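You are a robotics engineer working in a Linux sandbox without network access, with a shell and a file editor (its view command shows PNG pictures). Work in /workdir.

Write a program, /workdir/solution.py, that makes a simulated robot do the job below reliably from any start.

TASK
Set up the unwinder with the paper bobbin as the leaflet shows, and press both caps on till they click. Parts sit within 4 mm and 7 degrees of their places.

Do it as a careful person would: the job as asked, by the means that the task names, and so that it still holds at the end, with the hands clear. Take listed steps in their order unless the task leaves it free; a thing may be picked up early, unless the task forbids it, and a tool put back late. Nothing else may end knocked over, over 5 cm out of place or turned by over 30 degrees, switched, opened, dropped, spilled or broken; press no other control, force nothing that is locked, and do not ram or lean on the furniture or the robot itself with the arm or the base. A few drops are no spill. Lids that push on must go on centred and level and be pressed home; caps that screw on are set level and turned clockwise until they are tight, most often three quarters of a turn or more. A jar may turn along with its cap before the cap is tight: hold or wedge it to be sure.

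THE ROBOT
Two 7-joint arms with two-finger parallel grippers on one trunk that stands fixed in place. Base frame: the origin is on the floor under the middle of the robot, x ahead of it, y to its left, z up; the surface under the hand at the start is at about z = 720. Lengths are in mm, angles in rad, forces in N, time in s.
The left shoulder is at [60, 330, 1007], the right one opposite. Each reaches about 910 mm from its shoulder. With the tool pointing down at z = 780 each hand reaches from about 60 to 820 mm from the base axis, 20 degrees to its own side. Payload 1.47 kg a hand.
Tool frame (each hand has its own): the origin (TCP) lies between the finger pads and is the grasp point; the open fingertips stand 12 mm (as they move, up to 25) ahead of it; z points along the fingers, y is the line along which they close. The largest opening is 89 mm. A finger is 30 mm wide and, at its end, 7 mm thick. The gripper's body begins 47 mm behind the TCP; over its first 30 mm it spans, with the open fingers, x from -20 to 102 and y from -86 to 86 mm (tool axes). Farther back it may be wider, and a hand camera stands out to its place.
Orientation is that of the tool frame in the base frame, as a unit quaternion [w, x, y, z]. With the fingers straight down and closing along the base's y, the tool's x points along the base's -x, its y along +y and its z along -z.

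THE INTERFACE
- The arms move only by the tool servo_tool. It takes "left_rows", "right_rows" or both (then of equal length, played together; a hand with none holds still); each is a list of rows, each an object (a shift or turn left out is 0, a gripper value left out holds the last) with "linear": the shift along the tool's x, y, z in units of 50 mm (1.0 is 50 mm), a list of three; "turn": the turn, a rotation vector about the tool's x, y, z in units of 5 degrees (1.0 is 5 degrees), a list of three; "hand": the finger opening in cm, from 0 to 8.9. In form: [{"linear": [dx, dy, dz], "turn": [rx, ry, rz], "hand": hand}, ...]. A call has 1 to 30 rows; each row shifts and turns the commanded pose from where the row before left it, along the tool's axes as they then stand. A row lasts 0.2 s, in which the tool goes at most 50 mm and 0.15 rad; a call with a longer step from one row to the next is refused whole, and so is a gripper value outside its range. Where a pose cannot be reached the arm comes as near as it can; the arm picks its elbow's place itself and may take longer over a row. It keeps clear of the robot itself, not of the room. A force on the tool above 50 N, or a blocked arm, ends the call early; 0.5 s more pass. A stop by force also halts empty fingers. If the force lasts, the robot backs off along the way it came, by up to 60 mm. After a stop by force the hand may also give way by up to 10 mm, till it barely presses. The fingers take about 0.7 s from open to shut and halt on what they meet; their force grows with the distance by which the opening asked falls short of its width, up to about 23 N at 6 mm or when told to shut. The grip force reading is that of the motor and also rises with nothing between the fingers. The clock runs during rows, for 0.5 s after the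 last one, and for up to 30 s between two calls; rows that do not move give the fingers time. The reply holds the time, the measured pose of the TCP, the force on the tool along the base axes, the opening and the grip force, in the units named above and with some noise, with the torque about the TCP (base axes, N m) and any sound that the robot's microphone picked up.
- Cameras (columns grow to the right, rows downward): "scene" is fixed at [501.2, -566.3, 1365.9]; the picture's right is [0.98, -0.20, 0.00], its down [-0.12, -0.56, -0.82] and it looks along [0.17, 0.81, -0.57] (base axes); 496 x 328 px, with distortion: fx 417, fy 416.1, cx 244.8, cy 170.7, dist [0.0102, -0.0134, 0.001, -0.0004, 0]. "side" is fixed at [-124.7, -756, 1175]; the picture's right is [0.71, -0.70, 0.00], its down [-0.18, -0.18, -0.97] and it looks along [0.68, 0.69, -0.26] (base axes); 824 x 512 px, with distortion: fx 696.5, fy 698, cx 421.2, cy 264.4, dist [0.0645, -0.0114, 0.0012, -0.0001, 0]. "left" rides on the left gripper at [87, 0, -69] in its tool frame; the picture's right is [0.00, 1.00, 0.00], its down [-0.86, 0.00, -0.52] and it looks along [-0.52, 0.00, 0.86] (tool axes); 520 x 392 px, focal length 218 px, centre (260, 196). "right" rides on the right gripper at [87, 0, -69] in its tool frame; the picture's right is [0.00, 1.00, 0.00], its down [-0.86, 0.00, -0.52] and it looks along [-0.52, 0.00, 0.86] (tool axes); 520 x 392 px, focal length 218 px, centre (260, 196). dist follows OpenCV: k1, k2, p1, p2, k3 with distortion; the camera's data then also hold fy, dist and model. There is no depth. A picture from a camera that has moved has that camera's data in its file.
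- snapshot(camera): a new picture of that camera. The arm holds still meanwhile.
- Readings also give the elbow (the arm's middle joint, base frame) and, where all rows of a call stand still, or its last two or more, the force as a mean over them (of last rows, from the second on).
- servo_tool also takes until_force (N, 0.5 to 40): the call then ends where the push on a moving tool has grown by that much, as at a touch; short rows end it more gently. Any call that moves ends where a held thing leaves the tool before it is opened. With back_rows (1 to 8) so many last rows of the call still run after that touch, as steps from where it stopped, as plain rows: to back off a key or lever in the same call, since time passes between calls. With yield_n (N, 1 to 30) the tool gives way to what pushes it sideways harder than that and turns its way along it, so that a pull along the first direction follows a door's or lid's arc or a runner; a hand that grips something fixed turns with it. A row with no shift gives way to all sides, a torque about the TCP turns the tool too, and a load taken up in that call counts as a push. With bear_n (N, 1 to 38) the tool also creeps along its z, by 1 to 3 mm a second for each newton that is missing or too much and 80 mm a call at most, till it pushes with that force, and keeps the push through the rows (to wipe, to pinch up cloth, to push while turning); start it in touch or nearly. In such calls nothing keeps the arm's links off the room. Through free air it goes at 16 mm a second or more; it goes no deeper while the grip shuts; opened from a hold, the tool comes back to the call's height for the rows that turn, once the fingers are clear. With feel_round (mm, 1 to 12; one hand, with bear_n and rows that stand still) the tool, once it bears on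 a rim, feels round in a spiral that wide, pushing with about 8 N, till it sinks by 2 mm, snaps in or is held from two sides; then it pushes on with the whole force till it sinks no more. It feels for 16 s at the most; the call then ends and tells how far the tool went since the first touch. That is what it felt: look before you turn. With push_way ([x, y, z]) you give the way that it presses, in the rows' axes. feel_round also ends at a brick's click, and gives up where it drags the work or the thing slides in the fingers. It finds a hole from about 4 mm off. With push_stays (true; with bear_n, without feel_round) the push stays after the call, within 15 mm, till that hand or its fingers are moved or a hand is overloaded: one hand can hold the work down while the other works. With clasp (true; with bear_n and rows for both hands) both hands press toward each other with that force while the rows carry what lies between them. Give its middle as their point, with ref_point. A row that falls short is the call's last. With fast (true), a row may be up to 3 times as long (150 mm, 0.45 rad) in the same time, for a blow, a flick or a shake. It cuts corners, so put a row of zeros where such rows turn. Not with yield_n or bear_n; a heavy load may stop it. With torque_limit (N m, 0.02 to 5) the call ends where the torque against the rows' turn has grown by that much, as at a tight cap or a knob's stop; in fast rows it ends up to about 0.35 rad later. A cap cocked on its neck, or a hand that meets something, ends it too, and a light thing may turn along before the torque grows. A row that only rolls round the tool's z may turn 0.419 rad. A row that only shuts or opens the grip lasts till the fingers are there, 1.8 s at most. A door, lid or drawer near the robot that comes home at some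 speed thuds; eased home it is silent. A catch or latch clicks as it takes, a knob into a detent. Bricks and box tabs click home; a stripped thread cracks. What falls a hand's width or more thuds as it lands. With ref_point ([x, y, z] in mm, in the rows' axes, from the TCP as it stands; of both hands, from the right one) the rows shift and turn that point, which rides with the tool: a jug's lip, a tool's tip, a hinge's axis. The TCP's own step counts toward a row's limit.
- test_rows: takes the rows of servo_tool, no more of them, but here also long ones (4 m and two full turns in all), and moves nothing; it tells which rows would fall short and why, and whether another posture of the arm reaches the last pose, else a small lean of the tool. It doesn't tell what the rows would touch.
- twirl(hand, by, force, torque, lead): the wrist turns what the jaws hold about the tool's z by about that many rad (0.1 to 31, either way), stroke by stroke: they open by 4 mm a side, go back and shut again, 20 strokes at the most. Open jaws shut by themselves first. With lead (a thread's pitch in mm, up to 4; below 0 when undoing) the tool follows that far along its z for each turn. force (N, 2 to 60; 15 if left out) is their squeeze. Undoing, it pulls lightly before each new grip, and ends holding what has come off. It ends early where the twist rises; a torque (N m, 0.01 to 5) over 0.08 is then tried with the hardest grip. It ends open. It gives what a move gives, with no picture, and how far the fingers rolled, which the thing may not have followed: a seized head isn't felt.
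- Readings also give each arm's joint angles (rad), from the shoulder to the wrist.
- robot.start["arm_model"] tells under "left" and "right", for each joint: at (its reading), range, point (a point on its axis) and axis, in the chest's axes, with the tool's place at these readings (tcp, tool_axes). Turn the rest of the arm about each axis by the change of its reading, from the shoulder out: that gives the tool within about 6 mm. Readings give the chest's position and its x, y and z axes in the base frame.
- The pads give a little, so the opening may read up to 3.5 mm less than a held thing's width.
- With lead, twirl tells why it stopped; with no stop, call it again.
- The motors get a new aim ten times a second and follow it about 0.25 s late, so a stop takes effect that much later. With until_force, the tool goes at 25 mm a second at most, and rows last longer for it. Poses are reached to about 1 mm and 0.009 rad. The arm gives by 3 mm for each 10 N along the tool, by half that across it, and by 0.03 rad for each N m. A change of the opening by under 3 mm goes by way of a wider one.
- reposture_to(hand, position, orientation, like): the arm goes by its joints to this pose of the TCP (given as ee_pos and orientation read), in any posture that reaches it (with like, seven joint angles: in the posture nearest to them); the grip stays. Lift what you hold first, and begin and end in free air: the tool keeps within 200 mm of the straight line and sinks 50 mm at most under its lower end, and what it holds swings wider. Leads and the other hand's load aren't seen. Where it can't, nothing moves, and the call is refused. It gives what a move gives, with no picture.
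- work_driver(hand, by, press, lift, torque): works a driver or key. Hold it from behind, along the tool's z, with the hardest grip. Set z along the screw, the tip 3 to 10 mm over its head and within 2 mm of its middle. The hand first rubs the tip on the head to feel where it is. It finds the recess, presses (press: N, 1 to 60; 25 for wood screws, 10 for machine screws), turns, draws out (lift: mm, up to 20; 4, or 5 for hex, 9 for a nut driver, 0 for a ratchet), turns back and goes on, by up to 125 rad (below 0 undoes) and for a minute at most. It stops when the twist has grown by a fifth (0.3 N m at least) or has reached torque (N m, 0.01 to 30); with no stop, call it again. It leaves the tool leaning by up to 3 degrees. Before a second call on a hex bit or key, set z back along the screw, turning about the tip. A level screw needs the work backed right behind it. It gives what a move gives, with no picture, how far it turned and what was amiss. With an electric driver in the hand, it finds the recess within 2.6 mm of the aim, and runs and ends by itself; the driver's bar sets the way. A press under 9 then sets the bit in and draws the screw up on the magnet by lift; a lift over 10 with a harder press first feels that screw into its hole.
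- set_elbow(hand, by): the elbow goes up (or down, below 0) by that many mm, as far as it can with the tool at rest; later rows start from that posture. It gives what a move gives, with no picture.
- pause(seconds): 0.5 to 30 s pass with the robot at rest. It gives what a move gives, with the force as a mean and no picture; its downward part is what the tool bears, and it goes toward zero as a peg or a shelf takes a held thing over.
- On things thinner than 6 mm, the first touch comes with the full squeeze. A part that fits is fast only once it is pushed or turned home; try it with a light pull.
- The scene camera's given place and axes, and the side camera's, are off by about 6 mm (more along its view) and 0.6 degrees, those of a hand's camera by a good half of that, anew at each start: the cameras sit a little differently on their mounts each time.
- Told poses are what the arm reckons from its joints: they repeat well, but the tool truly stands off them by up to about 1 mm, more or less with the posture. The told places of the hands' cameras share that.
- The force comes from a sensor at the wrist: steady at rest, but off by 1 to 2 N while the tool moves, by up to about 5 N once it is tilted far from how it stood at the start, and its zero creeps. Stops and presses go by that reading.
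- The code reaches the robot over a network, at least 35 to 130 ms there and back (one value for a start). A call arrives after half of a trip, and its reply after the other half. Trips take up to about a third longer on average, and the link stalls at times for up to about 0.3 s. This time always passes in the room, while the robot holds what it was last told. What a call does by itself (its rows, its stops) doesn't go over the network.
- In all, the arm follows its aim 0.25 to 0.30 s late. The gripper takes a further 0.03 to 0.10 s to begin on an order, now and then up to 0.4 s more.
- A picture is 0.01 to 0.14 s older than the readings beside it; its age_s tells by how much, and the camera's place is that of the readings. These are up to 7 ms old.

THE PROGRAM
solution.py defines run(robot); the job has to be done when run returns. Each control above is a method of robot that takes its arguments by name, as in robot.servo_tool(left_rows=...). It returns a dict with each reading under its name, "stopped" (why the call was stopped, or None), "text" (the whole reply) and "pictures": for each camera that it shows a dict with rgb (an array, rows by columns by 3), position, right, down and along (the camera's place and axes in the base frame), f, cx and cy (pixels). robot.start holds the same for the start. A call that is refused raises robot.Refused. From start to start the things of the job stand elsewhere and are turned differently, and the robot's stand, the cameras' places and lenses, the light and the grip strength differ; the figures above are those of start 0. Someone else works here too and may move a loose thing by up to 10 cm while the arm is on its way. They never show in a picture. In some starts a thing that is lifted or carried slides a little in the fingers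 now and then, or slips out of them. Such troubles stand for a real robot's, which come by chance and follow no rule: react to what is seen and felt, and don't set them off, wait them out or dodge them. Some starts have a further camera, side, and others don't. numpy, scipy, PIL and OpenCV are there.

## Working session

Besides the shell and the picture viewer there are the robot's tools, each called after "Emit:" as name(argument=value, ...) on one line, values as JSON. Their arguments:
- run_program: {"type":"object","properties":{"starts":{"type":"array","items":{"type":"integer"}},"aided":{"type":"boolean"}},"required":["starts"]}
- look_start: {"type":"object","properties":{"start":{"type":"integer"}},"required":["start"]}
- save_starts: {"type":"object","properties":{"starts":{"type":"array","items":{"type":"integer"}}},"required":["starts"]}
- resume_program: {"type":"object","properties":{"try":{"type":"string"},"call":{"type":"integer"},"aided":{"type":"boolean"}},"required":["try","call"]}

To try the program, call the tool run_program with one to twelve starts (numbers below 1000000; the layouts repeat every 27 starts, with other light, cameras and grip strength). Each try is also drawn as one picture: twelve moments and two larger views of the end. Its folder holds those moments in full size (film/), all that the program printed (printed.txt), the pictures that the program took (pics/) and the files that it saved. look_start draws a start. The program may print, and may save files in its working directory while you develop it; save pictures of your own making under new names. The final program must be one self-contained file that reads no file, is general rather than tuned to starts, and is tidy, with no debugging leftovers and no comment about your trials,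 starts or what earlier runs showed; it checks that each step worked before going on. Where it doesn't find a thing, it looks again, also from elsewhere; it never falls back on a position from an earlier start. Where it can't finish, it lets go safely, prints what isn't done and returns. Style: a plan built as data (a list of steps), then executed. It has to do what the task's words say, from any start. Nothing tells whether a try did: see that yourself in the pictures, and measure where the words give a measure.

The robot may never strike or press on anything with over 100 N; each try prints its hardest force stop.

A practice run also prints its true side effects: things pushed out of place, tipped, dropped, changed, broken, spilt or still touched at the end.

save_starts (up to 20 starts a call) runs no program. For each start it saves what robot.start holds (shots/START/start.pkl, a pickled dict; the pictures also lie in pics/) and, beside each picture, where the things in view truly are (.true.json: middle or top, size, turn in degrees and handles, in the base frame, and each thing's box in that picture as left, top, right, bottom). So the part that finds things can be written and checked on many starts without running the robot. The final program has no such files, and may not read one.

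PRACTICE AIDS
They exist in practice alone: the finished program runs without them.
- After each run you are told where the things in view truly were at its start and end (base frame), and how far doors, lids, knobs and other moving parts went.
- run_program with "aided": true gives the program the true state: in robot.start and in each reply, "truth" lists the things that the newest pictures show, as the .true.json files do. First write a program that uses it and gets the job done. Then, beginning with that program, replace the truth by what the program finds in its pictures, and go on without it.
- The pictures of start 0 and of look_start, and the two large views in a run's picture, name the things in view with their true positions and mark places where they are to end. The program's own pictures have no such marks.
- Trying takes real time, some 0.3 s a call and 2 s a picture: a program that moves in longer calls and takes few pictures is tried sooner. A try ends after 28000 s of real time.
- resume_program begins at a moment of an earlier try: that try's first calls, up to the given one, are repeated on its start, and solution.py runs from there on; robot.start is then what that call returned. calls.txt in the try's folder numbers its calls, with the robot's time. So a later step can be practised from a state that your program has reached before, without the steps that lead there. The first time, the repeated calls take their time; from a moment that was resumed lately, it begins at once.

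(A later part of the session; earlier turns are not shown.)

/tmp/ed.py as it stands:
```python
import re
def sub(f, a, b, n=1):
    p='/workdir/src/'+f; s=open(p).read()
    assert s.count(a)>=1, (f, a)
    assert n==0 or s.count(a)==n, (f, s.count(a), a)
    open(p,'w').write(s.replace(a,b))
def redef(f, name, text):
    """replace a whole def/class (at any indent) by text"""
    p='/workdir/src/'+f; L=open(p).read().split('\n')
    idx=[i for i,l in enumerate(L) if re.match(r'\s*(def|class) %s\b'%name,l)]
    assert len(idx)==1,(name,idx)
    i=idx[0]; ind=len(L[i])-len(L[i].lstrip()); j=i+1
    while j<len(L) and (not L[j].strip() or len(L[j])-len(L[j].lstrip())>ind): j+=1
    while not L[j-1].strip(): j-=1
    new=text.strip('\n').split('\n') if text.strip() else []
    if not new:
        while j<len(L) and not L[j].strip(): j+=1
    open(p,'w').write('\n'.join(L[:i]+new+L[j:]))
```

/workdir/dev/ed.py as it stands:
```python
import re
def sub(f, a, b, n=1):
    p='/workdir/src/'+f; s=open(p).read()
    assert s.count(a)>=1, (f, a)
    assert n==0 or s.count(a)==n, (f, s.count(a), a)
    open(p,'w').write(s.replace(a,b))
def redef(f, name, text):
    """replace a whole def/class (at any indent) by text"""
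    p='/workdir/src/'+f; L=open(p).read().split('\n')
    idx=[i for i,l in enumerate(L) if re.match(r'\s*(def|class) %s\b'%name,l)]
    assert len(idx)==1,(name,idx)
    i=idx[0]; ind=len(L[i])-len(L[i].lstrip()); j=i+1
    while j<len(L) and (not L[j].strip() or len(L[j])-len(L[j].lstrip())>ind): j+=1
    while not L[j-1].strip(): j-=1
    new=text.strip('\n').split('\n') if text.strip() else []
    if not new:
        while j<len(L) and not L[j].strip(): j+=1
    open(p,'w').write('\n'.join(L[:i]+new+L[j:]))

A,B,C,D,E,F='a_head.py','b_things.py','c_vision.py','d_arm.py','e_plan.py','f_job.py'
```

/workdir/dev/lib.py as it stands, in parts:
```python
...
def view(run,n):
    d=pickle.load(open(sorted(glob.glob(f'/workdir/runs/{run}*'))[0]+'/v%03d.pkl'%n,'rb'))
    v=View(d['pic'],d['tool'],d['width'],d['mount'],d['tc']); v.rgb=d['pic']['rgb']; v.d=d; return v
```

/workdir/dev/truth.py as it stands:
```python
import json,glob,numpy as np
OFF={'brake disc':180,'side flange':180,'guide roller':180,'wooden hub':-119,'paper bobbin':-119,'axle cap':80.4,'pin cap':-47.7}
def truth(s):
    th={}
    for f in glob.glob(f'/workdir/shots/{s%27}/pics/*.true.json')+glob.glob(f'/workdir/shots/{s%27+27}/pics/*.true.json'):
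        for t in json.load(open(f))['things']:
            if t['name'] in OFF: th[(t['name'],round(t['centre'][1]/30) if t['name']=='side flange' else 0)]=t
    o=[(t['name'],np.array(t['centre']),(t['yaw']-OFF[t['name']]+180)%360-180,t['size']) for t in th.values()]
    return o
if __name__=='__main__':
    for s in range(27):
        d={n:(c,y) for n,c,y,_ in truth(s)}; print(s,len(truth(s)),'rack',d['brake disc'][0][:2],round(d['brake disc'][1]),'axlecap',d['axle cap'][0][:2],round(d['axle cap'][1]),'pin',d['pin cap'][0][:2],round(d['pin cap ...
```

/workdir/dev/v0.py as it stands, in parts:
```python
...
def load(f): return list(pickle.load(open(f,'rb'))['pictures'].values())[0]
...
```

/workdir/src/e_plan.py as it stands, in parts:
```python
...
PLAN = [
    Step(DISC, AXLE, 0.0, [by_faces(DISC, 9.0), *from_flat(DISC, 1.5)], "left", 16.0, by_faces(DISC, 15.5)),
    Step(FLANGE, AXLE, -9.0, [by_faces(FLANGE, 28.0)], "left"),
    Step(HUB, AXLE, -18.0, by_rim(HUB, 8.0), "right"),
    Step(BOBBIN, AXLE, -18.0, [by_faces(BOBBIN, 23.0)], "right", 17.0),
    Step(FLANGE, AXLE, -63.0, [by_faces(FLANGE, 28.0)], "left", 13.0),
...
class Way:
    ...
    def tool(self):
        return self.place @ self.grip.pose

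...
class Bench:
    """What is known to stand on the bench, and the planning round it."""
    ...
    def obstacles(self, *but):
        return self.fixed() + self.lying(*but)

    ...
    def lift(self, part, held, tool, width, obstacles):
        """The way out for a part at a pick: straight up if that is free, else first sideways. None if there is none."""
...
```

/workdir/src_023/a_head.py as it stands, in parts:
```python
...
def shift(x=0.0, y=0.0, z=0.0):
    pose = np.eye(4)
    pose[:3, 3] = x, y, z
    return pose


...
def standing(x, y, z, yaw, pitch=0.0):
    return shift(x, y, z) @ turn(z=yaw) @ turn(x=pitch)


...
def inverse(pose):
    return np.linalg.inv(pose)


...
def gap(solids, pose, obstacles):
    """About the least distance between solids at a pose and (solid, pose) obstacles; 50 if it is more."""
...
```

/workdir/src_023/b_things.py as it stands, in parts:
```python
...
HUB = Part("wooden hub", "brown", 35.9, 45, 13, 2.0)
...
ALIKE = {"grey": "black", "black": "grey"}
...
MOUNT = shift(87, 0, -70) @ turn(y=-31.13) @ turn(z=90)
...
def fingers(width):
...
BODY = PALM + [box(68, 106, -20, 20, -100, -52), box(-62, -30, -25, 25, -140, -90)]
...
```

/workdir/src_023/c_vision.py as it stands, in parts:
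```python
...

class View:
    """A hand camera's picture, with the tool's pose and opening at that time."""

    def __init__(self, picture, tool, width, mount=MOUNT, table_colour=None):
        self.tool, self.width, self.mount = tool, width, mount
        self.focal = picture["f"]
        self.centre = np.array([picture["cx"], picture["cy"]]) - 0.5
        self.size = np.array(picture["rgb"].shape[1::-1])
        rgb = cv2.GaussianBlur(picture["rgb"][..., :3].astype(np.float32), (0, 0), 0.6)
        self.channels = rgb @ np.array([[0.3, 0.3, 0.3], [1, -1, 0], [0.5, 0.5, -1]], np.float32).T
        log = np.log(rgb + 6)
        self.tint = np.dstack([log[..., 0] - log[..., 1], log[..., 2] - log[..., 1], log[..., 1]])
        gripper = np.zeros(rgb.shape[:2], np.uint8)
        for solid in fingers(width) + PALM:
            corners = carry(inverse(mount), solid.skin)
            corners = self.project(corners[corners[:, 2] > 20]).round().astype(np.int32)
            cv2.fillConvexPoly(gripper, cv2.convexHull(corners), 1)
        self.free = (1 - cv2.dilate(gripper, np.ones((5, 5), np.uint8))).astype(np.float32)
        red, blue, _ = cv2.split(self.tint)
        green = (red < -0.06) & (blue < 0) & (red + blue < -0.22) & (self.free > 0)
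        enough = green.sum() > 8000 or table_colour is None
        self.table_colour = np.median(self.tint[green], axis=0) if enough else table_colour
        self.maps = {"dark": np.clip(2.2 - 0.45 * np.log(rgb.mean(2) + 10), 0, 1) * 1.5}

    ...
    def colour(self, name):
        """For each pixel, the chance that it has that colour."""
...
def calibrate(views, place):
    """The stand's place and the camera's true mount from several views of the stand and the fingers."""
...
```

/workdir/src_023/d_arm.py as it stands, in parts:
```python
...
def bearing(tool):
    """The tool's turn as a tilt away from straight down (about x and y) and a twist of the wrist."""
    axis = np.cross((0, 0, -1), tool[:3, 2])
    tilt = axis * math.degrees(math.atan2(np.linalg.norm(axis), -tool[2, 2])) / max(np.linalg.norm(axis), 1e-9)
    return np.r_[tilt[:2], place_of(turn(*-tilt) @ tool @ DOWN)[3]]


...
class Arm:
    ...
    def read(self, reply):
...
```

```bash
cd /workdir && ls runs | tail -14; cat dev/mos.py; cat dev/lg; grep -v '   \. ' runs/024_start129/log.txt | head -40; python3 dev/mos.py 024_start129 1 2 6 7 8 9
```

```text
022_start8
022_start9
023_start5
023_start7
024_start120
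024_start121
024_start122
024_start123
024_start124
024_start125
024_start126
024_start127
024_start128
024_start129
# mos.py run n n n ... : mosaic of views
import sys,glob,pickle
from PIL import Image
d=sorted(glob.glob('/workdir/runs/%s*'%sys.argv[1]))[0]; ns=list(map(int,sys.argv[2:]))
cols=3 if len(ns)>4 else 2
W=Image.new('RGB',(520*cols,392*((len(ns)+cols-1)//cols)))
for k,n in enumerate(ns): W.paste(Image.fromarray(pickle.load(open(d+'/v%03d.pkl'%n,'rb'))['pic']['rgb'][...,:3]),((k%cols)*520,(k//cols)*392))
W.save('/workdir/m1.png')
#!/bin/bash
# lg run [from to]: summary, or all lines in a time span
f=$(ls -d /workdir/runs/$1* | head -1)/log.txt
if [ -z "$2" ]; then grep -v '   view' $f | awk '!/^ *[0-9.]+    \. / || /sound|click|heard|passed its limit|left the tool|short/' | sed 's/ j \[[^]]*\]//; s/array//g' | cut -c1-${W:-200}
else awk -v a=$2 -v b=$3 '$1>=a && $1<=b' $f | sed 's/ j \[[^]]*\]//; s/array//g; s/stopped in row/row/; s/: the force on the tool changed by as much.*line, a/ FELT/' | cut -c1-${W:-170}; fi
  10.6    view 1
  15.5    view 2
  17.7    view 3
  20.3    view 4
  22.7    view 5
  22.7 stand left [705.6  56.4 720.8   0. ] [ 3.7  0.4 -1.2] 0.91
  34.0    view 6
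  36.2    view 7
  38.8    view 8
  41.3    view 9
  41.3 stand right [nan nan nan nan] [nan nan nan] 0.0
  47.3    view 10
  49.5    view 11
  52.0    view 12
  54.4    view 13
  54.4 stand right [nan nan nan nan] [nan nan nan] 0.0
  63.5    view 14
  66.5    view 15
  68.6    view 16
  71.2    view 17
  73.5    view 18
  73.5 stand left [705.6  56.4 720.6   0.1] [ 3.5  0.4 -1.2] 0.9
  83.2    view 19
  85.4    view 20
  88.0    view 21
  90.3    view 22
  90.3 stand right [nan nan nan nan] [nan nan nan] 0.0
  96.2    view 23
  98.4    view 24
 101.0    view 25
 103.3    view 26
 103.3 stand right [nan nan nan nan] [nan nan nan] 0.0
 112.1    view 27
 117.1    view 28
 119.2    view 29
 121.8    view 30
 124.2    view 31
 124.2 stand left [705.3  56.2 720.6   0.1] [ 3.6  0.2 -1.1] 0.9
 133.7    view 32
 135.9    view 33
```

View /workdir/m1.png

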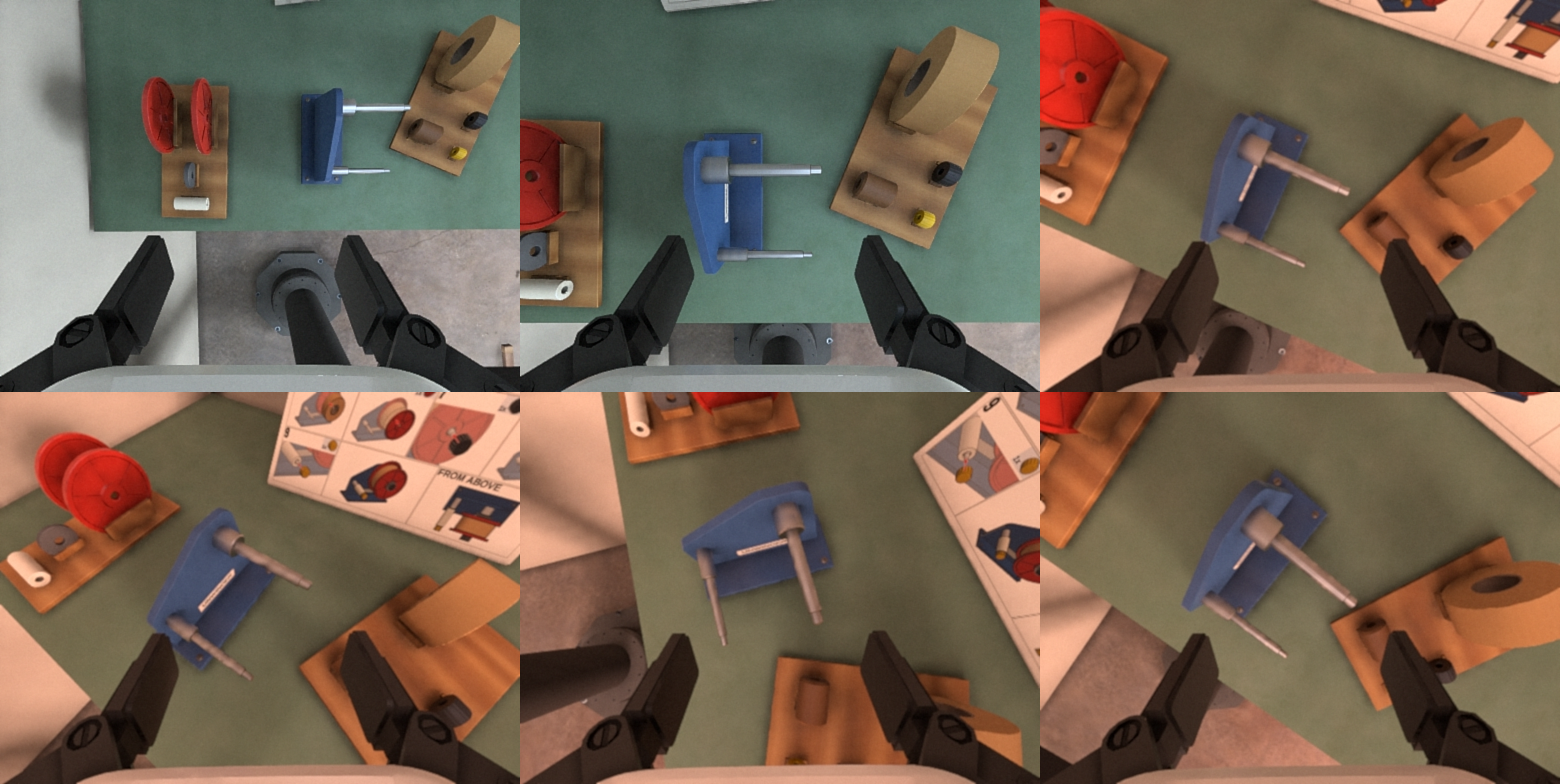

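```bash
cd /workdir && cat > /tmp/e1.py <<'EOF'
exec(open('/workdir/dev/ed.py').read())
sub(C,'''        red, blue, _ = cv2.split(self.tint)
        green = (red < -0.06) & (blue < 0) & (red + blue < -0.22) & (self.free > 0)
        enough = green.sum() > 8000 or table_colour is None
        self.table_colour = np.median(self.tint[green], axis=0) if enough else table_colour
''','''        self.table_colour = colour_of_table(self.tint[self.free > 0], table_colour)
''')
sub(C,'''class View:
''','''def colour_of_table(tints, last):
    """The middle of the tints that are like the table's last one. At first the greenest are taken for the table."""
    if last is None:
        purple = tints[:, 0] + tints[:, 1]
        last = np.median(tints[purple <= np.percentile(purple, 25)], axis=0)
    alike = np.abs(tints - last)[:, :2].max(1) < 0.08
    return np.median(tints[alike], axis=0) if alike.sum() > 8000 else last


class View:
''')
EOF
python3 /tmp/e1.py
cat > dev/tc.py <<'EOF'
exec(open('/workdir/dev/lib.py').read())
import os
from multiprocessing import Pool
def one(d):
    last={}; out=[]; fs=sorted(glob.glob(d+'/v*.pkl')); D=[pickle.load(open(f,'rb')) for f in fs]
    for i,x in enumerate(D):
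        v=View(x['pic'],x['tool'],x['width'],x['mount'],last.get(x['side'])); last[x['side']]=v.table_colour
        nxt=next((y for y in D[i+1:] if y['side']==x['side']),None)
        if nxt is not None and nxt['tc'] is not None: out.append((d,i+1,v.table_colour,v.table_colour-nxt['tc']))
    return out
with Pool(2) as P: R=sum(P.map(one,sorted(glob.glob('/workdir/runs/020*')+glob.glob('/workdir/runs/024*'))),[])
R=[r for r in R if np.isfinite(r[3]).all()]
A=np.array([r[3] for r in R]); print(len(A)); np.set_printoptions(precision=3); print(np.percentile(A,[0,1,5,50,95,99,100],axis=0).T)
for r in sorted(R,key=lambda r:-np.abs(r[3]/[.04,.04,.25]).max())[:10]: print(r)
EOF
time python3 dev/tc.py
```

```text
1521
[[-0.001 -0.    -0.     0.     0.002  0.007  0.018]
 [-0.    -0.    -0.     0.     0.002  0.007  0.014]
 [-0.005 -0.002 -0.     0.     0.017  0.052  0.117]]
('/workdir/runs/024_start123', 13, array([-0.123, -0.156,  4.902], dtype=float32), array([0.004, 0.009, 0.117], dtype=float32))
('/workdir/runs/024_start123', 64, array([-0.107, -0.129,  4.931], dtype=float32), array([0.018, 0.014, 0.034], dtype=float32))
('/workdir/runs/024_start120', 67, array([-0.128, -0.112,  5.145], dtype=float32), array([0.008, 0.005, 0.082], dtype=float32))
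('/workdir/runs/024_start123', 14, array([-0.123, -0.159,  4.889], dtype=float32), array([0.005, 0.008, 0.08 ], dtype=float32))
('/workdir/runs/024_start120', 11, array([-0.129, -0.112,  5.068], dtype=float32), array([0.008, 0.009, 0.079], dtype=float32))
('/workdir/runs/024_start120', 17, array([-0.134, -0.114,  5.041], dtype=float32), array([0.007, 0.008, 0.075], dtype=float32))
('/workdir/runs/024_start120', 21, array([-0.129, -0.113,  5.064], dtype=float32), array([0.008, 0.007, 0.075], dtype=float32))
('/workdir/runs/024_start120', 14, array([-0.128, -0.122,  5.023], dtype=float32), array([0.012, 0.009, 0.042], dtype=float32))
('/workdir/runs/024_start120', 12, array([-0.127, -0.116,  4.972], dtype=float32), array([0.011, 0.011, 0.052], dtype=float32))
('/workdir/runs/024_start120', 16, array([-0.128, -0.112,  5.098], dtype=float32), array([0.006, 0.006, 0.07 ], dtype=float32))
real	0m19.981s
user	0m32.003s
sys	0m3.399s
```

```bash
cd /workdir && python3 dev/cams.py; cat > dev/t129.py <<'EOF'
exec(open('/workdir/dev/lib.py').read())
tc=None; V=[]
for n in range(6,14):
    d=pickle.load(open('/workdir/runs/024_start129/v%03d.pkl'%n,'rb')); v=View(d['pic'],d['tool'],d['width'],d['mount'],tc); v.rgb=d['pic']['rgb']; tc=v.table_colour; V.append(v); print(tc)
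for vs in (V[:4],V[4:]):
    p,m,s=calibrate(vs,np.array([705.6,56.4,720.8,0])); print(p,(inverse(MOUNT)@m)[:3,3],s)
PAL={'green':(0,120,0),'wood':(160,110,50),'blue':(0,0,255),'red':(255,0,0),'grey':(128,128,128),'black':(30,30,30),'white':(255,255,255),'tan':(230,200,130),'brown':(100,50,20),'yellow':(255,255,0),'orange':(255,128,0),'purple':(160,0,200)}
rows=[]
for v in V[:3]:
    im=sum(v.colour(c)[...,None]*np.float32(PAL[c])*(0.5 if c in ALIKE else 1) for c in PAL)
    rows.append(np.vstack([v.rgb[...,:3],np.clip(im,0,255).astype(np.uint8)]))
Image.fromarray(np.hstack(rows)).save('m2.png')
EOF
python3 dev/t129.py
```

```text
424
[[-0.29 -0.26 -0.23 -0.17 -0.11 -0.1   0.08]
 [-0.3  -0.27 -0.24 -0.18 -0.11 -0.08 -0.07]
 [ 4.2   4.34  4.54  4.89  5.1   5.23  5.55]
 [ 0.3   0.34  0.36  0.75  1.35  1.45  1.52]
 [ 1.66  1.74  1.83  2.32  2.81  2.95  3.05]
 [ 0.    0.    0.    0.01  0.08  0.17  0.76]]
0 018_start115 scene [-0.1  -0.24  4.87  0.69  2.36  0.  ]
1 13 left [-0.1  -0.24  4.65  1.04  1.91  0.1 ]
2 024_start122 side [-0.07 -0.23  4.95  1.44  2.86  0.05]
3 020_start209 side [-0.07 -0.25  4.84  0.68  2.13  0.03]
4 024_start129 right [ 0.08 -0.3   4.7   0.7   1.87  0.02]
5 018_start116 scene [-0.29 -0.1   4.82  0.75  2.93  0.  ]
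6 024_start125 side [-0.29 -0.08  4.38  1.21  1.99  0.  ]
7 018_start116 right [-0.27 -0.08  4.91  0.53  2.59  0.  ]
8 39 scene [-0.26 -0.08  4.52  0.8   2.78  0.  ]
9 020_start202 side [-0.26 -0.14  4.8   0.46  2.21  0.  ]
10 39 right [-0.21 -0.08  4.99  0.64  2.53  0.03]
11 16 side [-0.23 -0.07  4.93  0.54  2.32  0.11]
12 12 right [-0.22 -0.07  5.05  0.67  2.31  0.04]
13 27 scene [-0.17 -0.29  4.59  1.22  2.74  0.  ]
14 017_start100 right [-0.11 -0.28  5.    0.48  1.95  0.09]
15 1013 scene [-0.13 -0.19  5.32  0.43  2.48  0.44]
16 024_start128 scene [-0.1  -0.17  5.55  1.14  2.44  0.76]
17 14 scene [-0.14 -0.19  4.2   0.62  2.49  0.  ]
18 1003 scene [-0.17 -0.22  4.23  1.41  2.46  0.01]
19 1016 right [-0.21 -0.12  5.03  1.5   2.45  0.04]
20 0 right [-0.2  -0.16  5.31  1.52  2.68  0.14]
21 32 scene [-0.12 -0.21  4.91  1.29  2.99  0.03]
22 39 side [-0.18 -0.12  4.86  0.92  3.05  0.01]
23 1001 left [-0.11 -0.24  4.69  0.42  1.66  0.1 ]
[ 0.09 -0.28  4.67]
[ 0.09 -0.29  4.6 ]
[ 0.09 -0.29  4.57]
[ 0.09 -0.28  4.66]
[ 0.09 -0.29  4.6 ]
[ 0.09 -0.29  4.62]
[ 0.09 -0.29  4.56]
[ 0.09 -0.28  4.66]
[705.    55.85 720.58   0.01] [ 0.28 -1.09 -0.88] 0.9001919385796545
[705.09  55.66 720.62   0.03] [-0.   -1.1  -0.91] 0.9097848716169327
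```

View /workdir/m2.png

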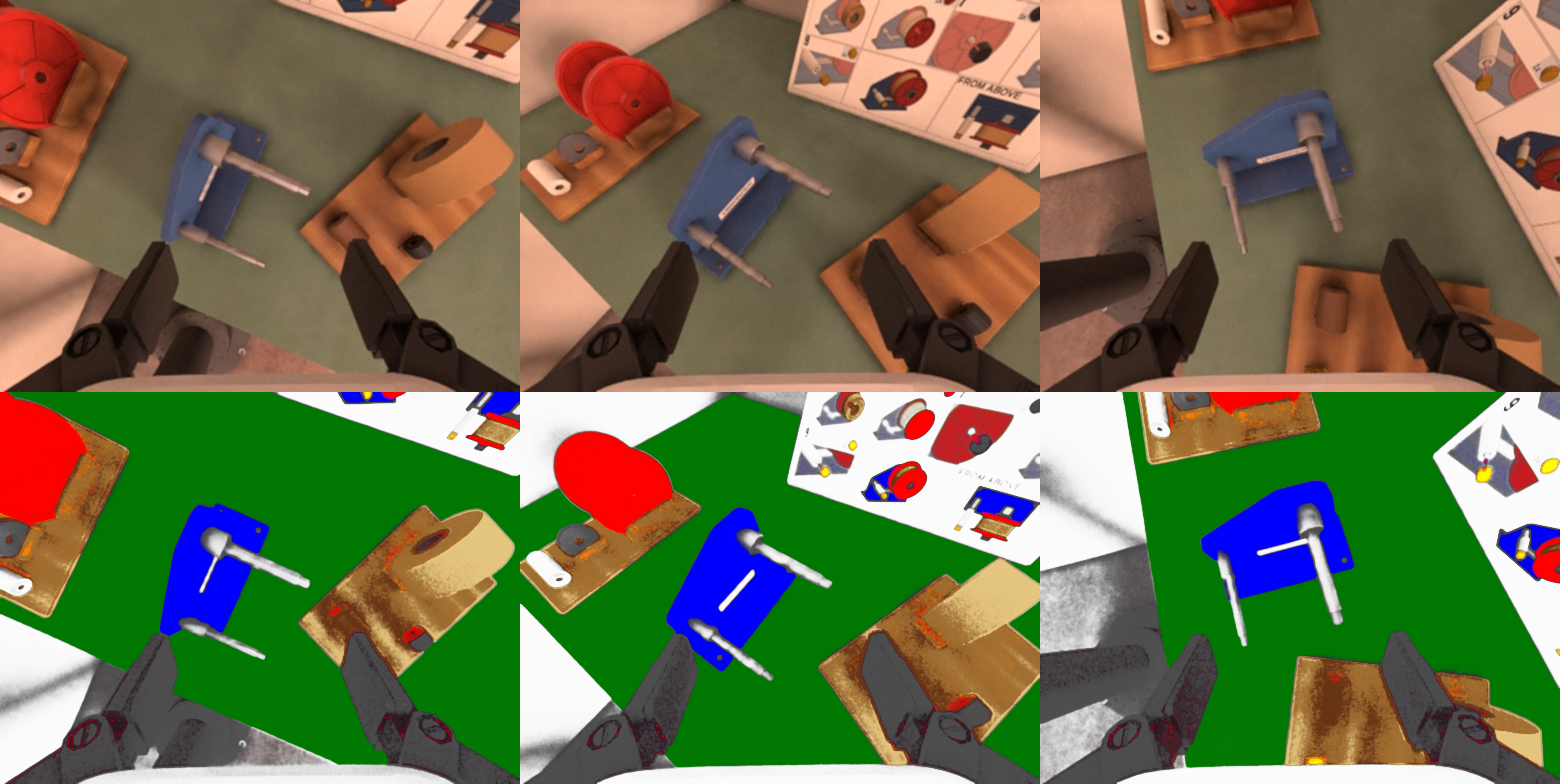

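```bash
cd /workdir && for s in 126 125 128; do echo "== $s"; grep -n -E 'TROUBLE|DROP|GIVE|not arrived|passed its limit|refused' runs/024_start$s/log.txt | sed 's/ j \[[^]]*\]//' | cut -c1-220; done
```

```text
== 126
141: 179.1 DROP wooden hub 8 12
143: 183.3 TROUBLE dropped on purpose
204: 277.9 not arrived [ -3.9  -3.8 -25.9] [-2.   0.  -2.6]
206: 278.9 TROUBLE the right arm did not get where it was sent
208: 280.4    . r [685.9  47.8 768.7] F [-0.3 -0.5 -4.4] w 44.8 stopped in row 3 (right hand): the force on the tool passed its limit at 50 N (the readings are from after the stop); the commanded pose is now the measured
403: 574.9 not arrived [-0.7 -2.3  1.7] [ 0.1  0.  -0.1]
436: 615.7 DROP axle cap 11 14
438: 619.5 TROUBLE dropped on purpose
== 125
146: 210.8 DROP side flange 0 3
148: 212.0 TROUBLE dropped on purpose
328: 468.5 not arrived [-0.9 -2.1  2. ] [0.1 0.2 0.1]
361: 510.2 DROP axle cap 8 12
363: 513.7 TROUBLE dropped on purpose
425: 600.9 not arrived [-21.5  -3.1  18.2] [-5.4  2.8 58.9]
427: 603.5 TROUBLE the right arm did not get where it was sent
570: 800.0 not arrived [-2.  -1.2  1.2] [-0.4  0.6 -0.1]
== 128
246: 317.2 not arrived [-0.8 -2.8  1.7] [ 0.3  0.  -0.1]
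280: 361.8 DROP axle cap 0 3
282: 363.0 TROUBLE dropped on purpose
335: 434.6 not arrived [ 4.1 -8.4 22.9] [1.9 5.3 0.8]
337: 435.6 TROUBLE the left arm did not get where it was sent
356: 463.5 GIVE UP the axle cap lies where no hand can take it
```

```bash
cd /workdir && sed -n 141,225p runs/024_start126/log.txt | sed 's/array//g' | cut -c1-230
```

```text
 179.1 DROP wooden hub 8 12
 183.3    . r [700.1  -7.4 836.1] F [ 0.2  0.  -0.5] w 46.0 j [ 0.7  0.8 -0.2  1.5 -0.1  0.5  2.2]  
 183.3 TROUBLE dropped on purpose
 184.3    . r [700.1  -7.4 836.3] F [ 0.2  0.3 -0.2] w 46.0 j [ 0.7  0.8 -0.2  1.5 -0.1  0.5  2.2]  
 184.3 route 0.0 45.04
 187.8    . r [ 611.6 -192.6  781.8] F [0.2 0.2 0. ] w 46.0 j [ 0.3  0.6 -0.1  1.8  0.1  0.8  1.7]  
 188.8    . r [ 611.6 -192.6  781.8] F [ 0.3 -0.1 -0.1] w 52.0 j [ 0.3  0.6 -0.1  1.8  0.1  0.8  1.7]  
 190.6    . r [ 611.4 -191.8  822.1] F [ 0.1  0.1 -0.1] w 52.0 j [ 0.3  0.5 -0.1  1.8  0.1  0.8  1.7]  
 190.6    view 25
 190.6 seated wooden hub [0. 0. 0.] [0. 0. 0.] 0.0
 192.8    . r [ 611.7 -192.1  979.3] F [ 0.2  0.3 -0.3] w 52.0 j [ 0.3  0.3 -0.1  1.6  0.   1.2  1.7]  
 195.0    . r [643.5  37.  979.9] F [ 0.1  0.4 -0.1] w 52.0 j [ 1.2  0.4 -0.6  1.9 -0.1  0.   0.9]  
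 196.4    . r [643.6  36.9 911.1] F [ 0.   0.3 -0.1] w 88.8 j [ 1.1  0.6 -0.6  2.  -0.  -0.1  0.9]  
 196.4    view 26
 196.4 seated wooden hub [  0.4 -19.8   0.2] [14.7  0.  -1.2] 0.03
 199.0    . r [642.7  36.2 980.6] F [ 0.1  0.2 -0.1] w 88.8 j [ 1.2  0.4 -0.6  1.9 -0.1  0.   0.9]  
 200.6    . r [643.7  83.7 979.7] F [0.1 0.7 0.1] w 88.8 j [ 1.   0.6 -0.3  1.5 -0.7  0.7  1.2]  
 202.0    . r [642.9  83.2 915.1] F [ 0.4  0.3 -0.2] w 88.8 j [ 1.   0.6 -0.4  1.6 -0.8  0.6  1.3]  
 202.0    view 27
 202.0 seated wooden hub [-0.  -6.8  0. ] [0.1 0.  0. ] 0.01
 204.6    . r [642.5  83.5 980. ] F [0.2 0.4 0.1] w 88.8 j [ 1.   0.6 -0.3  1.5 -0.7  0.7  1.2]  
 206.1    . r [ 600.7 -163.1  980. ] F [ 0.   0.6 -0.3] w 88.8 j [ 0.4  0.  -0.1  2.1 -0.3  0.5  0.6]  
 207.3    . r [ 601.  -163.2  977.6] F [0.2 0.4 0.1] w 88.8 j [ 0.4  0.  -0.1  2.1 -0.3  0.5  0.6]  
 207.3    view 28
 207.3   cand wooden hub (([697.4,  60.3, 741.9,  91. ,  -0. ]), 0.49)
 210.8    . r [ 399.5 -330.1 1059.9] F [ 0.2  0.2 -0.2] w 88.8 j [ 0.  -0.7 -0.   2.5 -0.   1.1 -0. ]  
 212.0    . r [ 399.7 -329.9 1059.8] F [0.2 0.3 0. ] w 88.8 j [ 0.  -0.7  0.   2.5 -0.   1.1  0. ]  
 214.4    . l [658.9  -4.6 980.2] F [ 0.  -0.5 -0.2] w 88.4 j [ 0.9  0.7 -0.3  1.2 -0.7  1.2  0.8]  
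 216.4    . l [658.8  -4.9 834.4] F [0.  0.  0.5] w 88.4 j [ 0.9  0.9 -0.3  1.3 -0.7  1.   0.9]  
 216.4    view 29
 218.5    . l [659.1  -5.  980.2] F [0.1 0.  0.1] w 88.4 j [ 0.9  0.7 -0.3  1.2 -0.7  1.2  0.8]  
 220.8    . l [580.6  60.7 980.2] F [ 0.2 -0.1  0.3] w 88.4 j [ 0.6  0.1 -0.   2.2 -1.8  0.5  2.2]  
 222.7    . l [580.4  60.  862.3] F [0.3 0.  0.2] w 88.4 j [ 0.6  0.3  0.   2.2 -2.1  0.6  2.6]  
 222.7    view 30
 224.6    . l [581.1  60.7 980.2] F [ 0.3 -0.2  0.1] w 88.4 j [ 0.6  0.1  0.   2.2 -1.8  0.5  2.1]  
 226.5    . l [596.  -16.9 980.3] F [ 0.4 -0.1  0. ] w 88.4 j [ 1.   0.4 -0.2  1.8 -1.3  1.   1.3]  
 228.3    . l [596.2 -15.7 851.9] F [0.1 0.  0. ] w 88.4 j [ 1.   0.6 -0.2  1.8 -1.4  0.9  1.6]  
 228.3    view 31
 230.2    . l [595.9 -16.1 980.2] F [ 0.  -0.2  0.2] w 88.4 j [ 1.   0.4 -0.2  1.8 -1.3  1.   1.3]  
 232.2    . l [573.2 -93.5 980. ] F [-0.2  0.1  0.2] w 88.4 j [ 1.3  0.7 -0.3  1.5 -1.1  1.2  1. ]  
 234.8    . l [571.6 -94.  849.9] F [0.3 0.3 0.2] w 88.4 j [ 1.2  0.9 -0.3  1.4 -1.1  1.2  1.2]  
 234.8    view 32
 234.8 examine wooden hub 4 [696.2  60.7 737.9  90.7  -0. ] 0.82 true [-0.7  0.2  0.1] 90 
 252.3    . l [572.  -94.1 980. ] F [0.  0.3 0.2] w 88.4 j [ 1.3  0.7 -0.3  1.5 -1.1  1.3  1. ]  
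 253.9    . l [600.7  76.8 980.5] F [-0.1 -0.1  0.4] w 88.4 j [ 0.6  0.1 -0.1  2.  -0.4  0.6  0.8]  
 255.1    . l [600.9  77.2 978. ] F [0.  0.2 0.1] w 88.4 j [ 0.6  0.2 -0.1  2.  -0.4  0.6  0.8]  
 255.1    view 33
 255.1 spots -30 25 8
 258.0    . l [ 400.   357.6 1060.1] F [-0.1 -0.1  0.4] w 88.4 j [-0.1 -0.7 -0.   2.5  0.   1.1 -0.1]  
 259.2    . l [ 400.1  357.1 1060. ] F [-0.2 -0.1  0.1] w 88.4 j [-0.1 -0.7 -0.   2.5  0.   1.1 -0.1]  
 261.9    . r [696.7  -2.9 979.6] F [ 0.3  0.3 -0.4] w 88.8 j [-0.   0.8  0.4  1.2  0.7  1.1 -1.6]  
 263.7    . r [696.7  -3.4 852.1] F [ 0.4  0.  -0.2] w 52.8 j [-0.   0.9  0.4  1.3  0.7  0.9 -1.8]  
 263.7    view 34
 265.4    . r [697.   -3.8 792. ] F [ 0.4  0.2 -0.1] w 52.8 j [-0.   1.   0.4  1.3  0.7  0.8 -1.9]  
 265.4    view 35
 265.4 hover wooden hub right [52.   0.6 90.7] 0.0 [695.8  60.9 738.  -89.4   0. ] [-0.4  0.2  0. ] [ 0.  -0.  -0.1] 0.42 true [-0.9 -0.2  0. ] (0, 0, 0)
 267.5    . r [696.6  16.3 776.3] F [0.2 0.4 0. ] w 52.8 j [ 0.1  1.1  0.4  1.2  0.8  0.8 -1.9]  
 271.5    . r [695.9  51.5 749.2] F [0.2 0.  0. ] w 52.8 j [ 0.1  1.2  0.4  1.1  0.8  0.8 -1.9]  
 272.7    . r [695.7  51.8 749. ] F [ 0.2  0.1 -0.1] w 52.8 j [ 0.1  1.2  0.4  1.1  0.8  0.8 -1.9]  
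 274.3    . r [695.8  51.7 749.1] F [0.1 0.4 0. ] w 44.8 j [ 0.1  1.2  0.4  1.1  0.8  0.8 -1.9]  
 274.3 gripped 44.8 45 [ 0.1 -0.1 -0.5]
 276.3    . r [696.   51.5 764.1] F [ 0.1  0.2 -0.6] w 44.8 j [ 0.1  1.1  0.4  1.1  0.8  0.8 -1.9]  
 277.9    . r [692.   48.2 767.8] F [ 12.8   3.9 -22.9] w 44.8 j [ 0.1  1.1  0.4  1.1  0.7  0.8 -1.8]  
 277.9 not arrived [ -3.9  -3.8 -25.9] [-2.   0.  -2.6]
 278.9    . r [691.8  48.2 767.8] F [ 2.7  1.6 -4.5] w 44.8 j [ 0.1  1.1  0.4  1.1  0.7  0.8 -1.8]  
 278.9 TROUBLE the right arm did not get where it was sent
 278.9 route 155.15 172.79
 280.4    . r [685.9  47.8 768.7] F [-0.3 -0.5 -4.4] w 44.8 j [ 0.1  1.2  0.4  1.1  0.7  0.9 -1.7] stopped in row 3 (right hand): the force on the tool passed its limit at 50 N (the readings are from after the stop); the commanded
 281.8    . r [686.1  48.1 768.8] F [-0.3 -0.1 -1.1] w 50.8 j [ 0.1  1.2  0.4  1.1  0.7  0.9 -1.7]  
 283.6    . r [689.5  15.9 793.7] F [ 0.5  0.2 -0.1] w 50.8 j [ 0.1  1.1  0.4  1.2  0.7  0.9 -1.8]  
 283.6    view 36
 283.6 seated wooden hub [ -0.2 -19.2   0.2] [ 4.   0.  -2.3] 0.02
 286.8    . r [688.6  17.  981. ] F [ 0.2  0.5 -0.3] w 50.8 j [ 0.   0.8  0.4  1.1  0.7  1.1 -1.5]  
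 290.3    . r [643.6  36.2 980.1] F [ 0.1  0.3 -0.2] w 50.8 j [ 1.2  0.4 -0.6  1.9 -0.1  0.   0.9]  
 291.7    . r [643.1  36.4 910.9] F [0.4 0.4 0.1] w 88.8 j [ 1.1  0.6 -0.6  2.  -0.  -0.1  0.9]  
 291.7    view 37
 291.7 seated wooden hub [  1.2 -10.1   0.4] [14.6 -0.   0.9] 0.0
 294.6    . r [643.2  36.5 980.3] F [ 0.1  0.2 -0.2] w 88.8 j [ 1.2  0.4 -0.6  1.9 -0.1  0.   0.9]  
 296.3    . r [642.9  83.5 980.3] F [0.  0.5 0. ] w 88.8 j [ 1.   0.6 -0.3  1.5 -0.7  0.7  1.2]  
 297.7    . r [642.9  83.7 914.9] F [0.2 0.3 0. ] w 88.8 j [ 1.   0.6 -0.4  1.6 -0.8  0.6  1.3]  
 297.7    view 38
 297.7 seated wooden hub [ 0.  -6.7  0. ] [0.  0.  0.1] 0.0
 300.6    . r [642.7  83.2 979.7] F [ 0.3  0.3 -0.1] w 88.8 j [ 1.   0.6 -0.3  1.5 -0.7  0.7  1.2]  
 302.9    . r [ 400.  -329.5 1060.2] F [0.1 0.2 0. ] w 88.8 j [ 0.  -0.7  0.   2.5 -0.   1.1  0. ]  
 304.1    . r [ 400.  -329.5 1060.2] F [ 0.2  0.2 -0.1] w 88.8 j [ 0.  -0.7  0.   2.5 -0.   1.1  0. ]  
```

```bash
cd /workdir && cat dev/why.py dev/t9.py; grep -E 'stand ' runs/024_start126/log.txt; sed -n 225,300p runs/024_start126/log.txt | grep -v '  \. \|view' | sed 's/array//g' | cut -c1-230; python3 dev/mos.py 024_start126 34 35 36 29
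```

```text
# why.py step x y pitch yaw sy : what blocks the picks
exec(open('/workdir/dev/lib.py').read())
import types,collections,os
d=pickle.load(open('/workdir/shots/0/start.pkl','rb'))
def log_reply(*a): pass
R=types.SimpleNamespace(start=d); arms=[Arm(R,h) for h in('left','right')]
def why(k,x,y,pitch,yaw,sy):
    part=PLAN[k].part; b=Bench(shift(705,sy,720),sy+480); b.mounted=PLAN[:k]
    th=Loose(part,standing(705+x,sy+y,TABLE+part.height(pitch),yaw,pitch)); b.loose=[th]; obs=b.obstacles(th)
    C=collections.Counter(); near=[]
    for grip in (for_raising(part) if th.flat else for_moving(part)):
      for arm in arms:
        for end in th.ends:
          for tilt in grip.tilts:
            if not (end[2,1]<-0.7 if grip.for_flat else not th.flat): continue
            w=Way(arm,th,end@turn(*grip.skew)@turn(y=-tilt),grip); t=w.tool
            if not handy(t): C['handy']+=1; continue
            if not arm.linkage.spans(t): C['span']+=1; continue
            if lowest(t,w.opening)<=min(TRAY,th.bottom)+grip.floor: C['low']+=1; continue
            r=[min(50,b.room(p,w.opening,obs)) for p in (t,t@shift(z=-35),t@shift(z=-70),shift(z=40)@t@shift(z=-70),shift(z=80)@t@shift(z=-70))]
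            pl=arm.linkage.play(t,t@shift(z=-70)) if min(r)>-15 else -1
            parts=[gap([s],t,obs) for s in BODY]+[gap(fingers(w.opening),t,obs)]
            near.append((min(r),arm.side[0],bearing(t).round(),np.round(r),np.round(parts),round(pl,2)))
            C['room' if min(r)<3 else 'play' if pl==0 else 'lift' if b.pick_play(w)==0 else 'ok']+=1
    print(part.name,(x,y,pitch,yaw,sy),dict(C))
    for n in sorted(near,key=lambda n:-n[0])[:int(os.environ.get("N",3))]: print('    ',*n[1:])
for a in sys.argv[1:]: why(*map(int,a.split(',')))
# Monte Carlo: which dropped poses have a way?  t9.py step n
exec(open('/workdir/dev/lib.py').read())
import types,random
from multiprocessing import Pool
d=pickle.load(open('/workdir/shots/0/start.pkl','rb'))
def log_reply(*a): pass
R=types.SimpleNamespace(start=d); arms=[Arm(R,h) for h in('left','right')]
def one(a):
    k,seed=a; rng=random.Random(seed*10+k); step=PLAN[k]; part=step.part
    sy=rng.choice([55.7,55.7,105.7,105.7,155.7,205.7,205.7,255.7]); b=Bench(shift(705,sy,720),sy+480); b.mounted=PLAN[:k]
    while True:
        x,y=step.shaft.x+rng.gauss(0,70),-90+rng.gauss(0,55)
        flat=part is not ROLLER and rng.random()<0.4
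        pitch=rng.choice([90,-90]) if flat else 0; yaw=rng.choice([rng.gauss(0,15),rng.uniform(-180,180)])
        pose=standing(705+x,sy+y,TABLE+part.height(pitch),yaw,pitch)
        if -200<x<185-part.radius and gap([part.solid],pose,b.fixed())>0: break
    th=Loose(part,pose); b.loose=[th]; t0=time.time()
    w=b.direct(arms,step,th); kind='direct'
    if w is None:
        picks=b.picks_to_move(arms,th); kind='aside'
        if not picks: b.margin=-3; picks=b.picks_to_move(arms,th); kind='tight'
        spots=sorted([(705+xx,sy+yy) for xx in (-110,-70,-30,10,50) for yy in (-450,-410,-130,-170,130,400)],key=lambda s:math.dist(s,th.pose[:2,3]))
        w=b.aside(picks,spots,lambda rest:b.would_serve(arms,step,th,th,rest))
        if w is None:
            kind='twice'; w=b.aside(picks,spots,lambda rest:min(apart(rest,th.pose),apart(rest,b.stand))>180)
        if w is None: kind='NOPUT' if picks else 'NONE'
    th.known=False
    if max(len(list(islice(b.vantages(a,part,pose),2))) for a in arms)<2: kind='NOSEE'
    return k,kind,(round(x),round(y),pitch,round(yaw),int(sy)),time.time()-t0
if __name__=='__main__':
  n=int(sys.argv[1]); ks=list(map(int,sys.argv[2:])) or range(8)
  with Pool(2) as P:
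    for k in ks:
        r=P.map(one,[(k,s) for s in range(n)],1)
        print(PLAN[k].part.name,{c:sum(x[1]==c for x in r) for c in ('direct','aside','tight','twice','NOSEE','NOPUT','NONE')},'max %.0fs'%max(x[3] for x in r))
        print('    ',*[(x[1][:3],*x[2]) for x in r if x[1][0]=='N'],flush=True)
  23.6 stand left [705.1 107.4 720.6   0.1] [-2.3  3.9 -8.4] 0.93
  40.0 stand right [705.  108.3 720.4   0.1] [-2.6  2.4  1.8] 0.89
 308.6   cand wooden hub (([681.1,  57. , 741.9,  89.3,  -0. ]), 0.7) (([712.2, 202.7, 741.9, -82.6,   0. ]), 0.19)
 332.9 examine wooden hub 4 [681.5  56.7 737.9 -90.5   0. ] 0.81 true [0.7 0.5 0.1] 90 
 354.2 spots -30 25 8
 364.6 hover wooden hub right [ 60.6 -11.3 100. ] 0.0 [680.   57.  737.9  89.7  -0. ] [-1.6  0.2 -0. ] [0.  0.  0.1] 0.7 true [0.9 2.1 0.1] (-18, 0, 0)
 373.2 gripped 46.8 45 [ 4.6  2.7 -1.3]
 379.0 route 3.98 52.79
 387.4 in hand [-2.8  1.2 -2. ] [ 0.8 -0.   1.1] 0.57 true [-1.5  2.5 -1. ]
 392.2 down [ 0.1 -0.6  1.7] [0.3 0.6 0.1]
 422.9 examine wooden hub 4 [648.6 -29.4 737.8  80.8  -0. ] 0.78 true [-1.5 -0.6  0.2] 90 
 436.0 hover wooden hub right [-0.  -0.  -9.2] 25 [648.7 -29.9 737.9  80.9  -0. ] [ 0.  -0.5  0.1] [-0.  -0.   0.2] 0.7 true [-1.  -0.5  0.1] (0, 0, 0)
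```

View /workdir/m1.png

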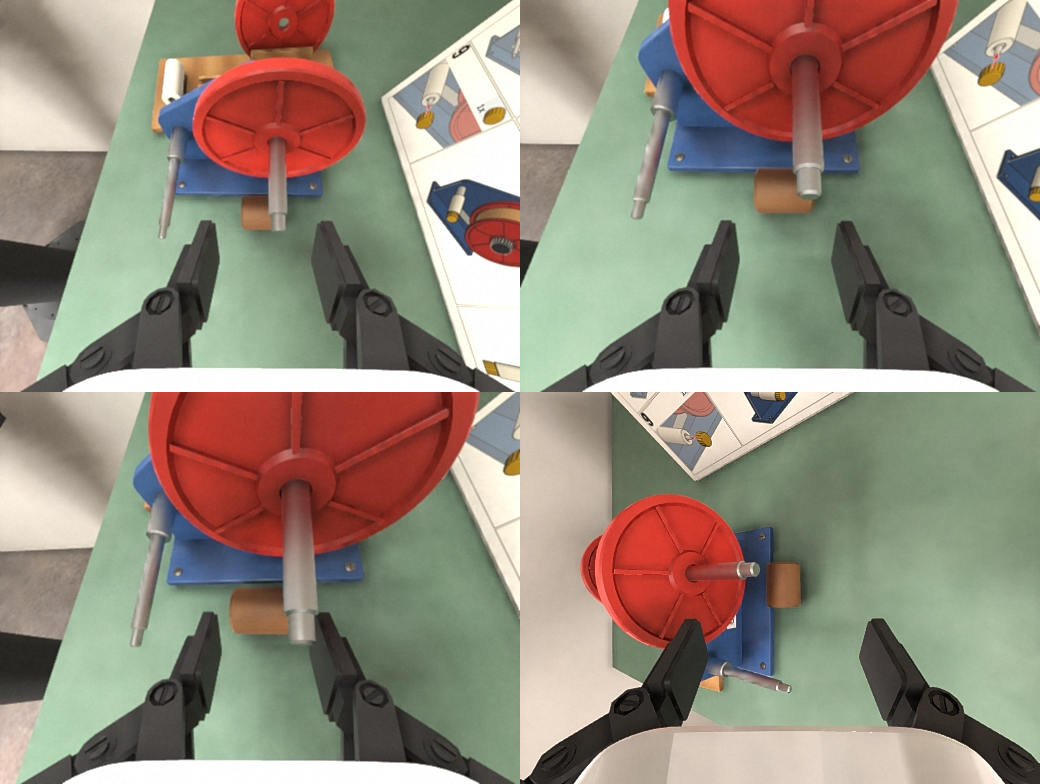

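```bash
cd /workdir && cat > /tmp/a.py <<'EOF'
exec(open('/workdir/dev/lib.py').read())
v=view('024_start126',35); tool=v.tool@shift(z=70)
print(tool[:3,3],bearing(tool))
b=Bench(standing(705.1,107.4,720.6,0.1),600); b.mounted=PLAN[:2]
place=standing(695.8,60.9,738,-89.4)
held=inverse(tool)@place
obs=b.obstacles()
for z in range(0,130,10):
    p=shift(z=z)@tool
    print(z,[round(gap([s],p,obs),1) for s in fingers(45)+BODY], round(gap([HUB.solid],p@held,obs),1))
for b.margin in (3,-3):
    o=b.lift(HUB,held,tool,45,obs); print(None if o is None else (o-tool)[:3,3])
EOF
python3 /tmp/a.py
```

```text
[696.3   51.5  749.08] [52.18  0.66 90.72]
0 [np.float64(14.7), np.float64(22.8), np.float64(19.3), np.float64(14.1), np.float64(22.8), np.float64(21.5), np.float64(12.1), np.float64(3.5), 50.0] 7.6
10 [np.float64(15.4), np.float64(22.4), np.float64(17.9), np.float64(12.8), np.float64(19.8), np.float64(13.7), np.float64(5.9), np.float64(10.8), 50.0] 10.9
20 [np.float64(9.9), np.float64(17.7), np.float64(19.4), np.float64(7.2), np.float64(23.5), np.float64(6.1), np.float64(-0.2), np.float64(10.9), 50.0] 11.1
30 [np.float64(8.5), np.float64(18.7), np.float64(20.0), np.float64(9.3), np.float64(17.1), np.float64(4.2), np.float64(-4.2), np.float64(16.8), 50.0] 10.4
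40 [np.float64(8.5), np.float64(17.8), np.float64(22.0), np.float64(8.7), np.float64(13.8), np.float64(5.7), np.float64(-0.6), np.float64(23.1), 50.0] 10.4
50 [np.float64(9.9), np.float64(19.8), np.float64(23.9), np.float64(7.7), np.float64(13.7), np.float64(7.2), np.float64(5.5), np.float64(28.6), 50.0] 10.4
60 [np.float64(9.9), np.float64(18.5), np.float64(25.4), np.float64(7.6), np.float64(13.6), np.float64(8.7), np.float64(11.6), np.float64(34.7), 50.0] 3.8
70 [np.float64(9.9), np.float64(18.4), np.float64(26.6), np.float64(7.4), np.float64(13.4), np.float64(10.3), np.float64(17.8), np.float64(40.3), 50.0] -6.1
80 [np.float64(9.9), np.float64(19.8), np.float64(27.4), np.float64(7.3), np.float64(13.4), np.float64(11.8), np.float64(23.1), np.float64(47.4), 50.0] -15.0
90 [np.float64(9.9), np.float64(18.9), np.float64(29.7), np.float64(7.4), np.float64(13.5), np.float64(13.6), np.float64(30.0), 50.0, 50.0] -15.9
100 [np.float64(9.9), np.float64(18.3), np.float64(31.4), np.float64(7.5), np.float64(13.6), np.float64(18.0), np.float64(36.2), 50.0, 50.0] -11.1
110 [np.float64(9.9), np.float64(18.9), np.float64(34.5), np.float64(7.6), np.float64(14.0), np.float64(22.9), np.float64(42.3), 50.0, 50.0] -1.3
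120 [np.float64(8.3), np.float64(19.0), np.float64(35.3), np.float64(9.3), np.float64(18.4), np.float64(31.1), 50.0, 50.0, 50.0] 8.6
[  0.74 -58.43  13.6 ]
[  0.74 -58.43  13.6 ]
```

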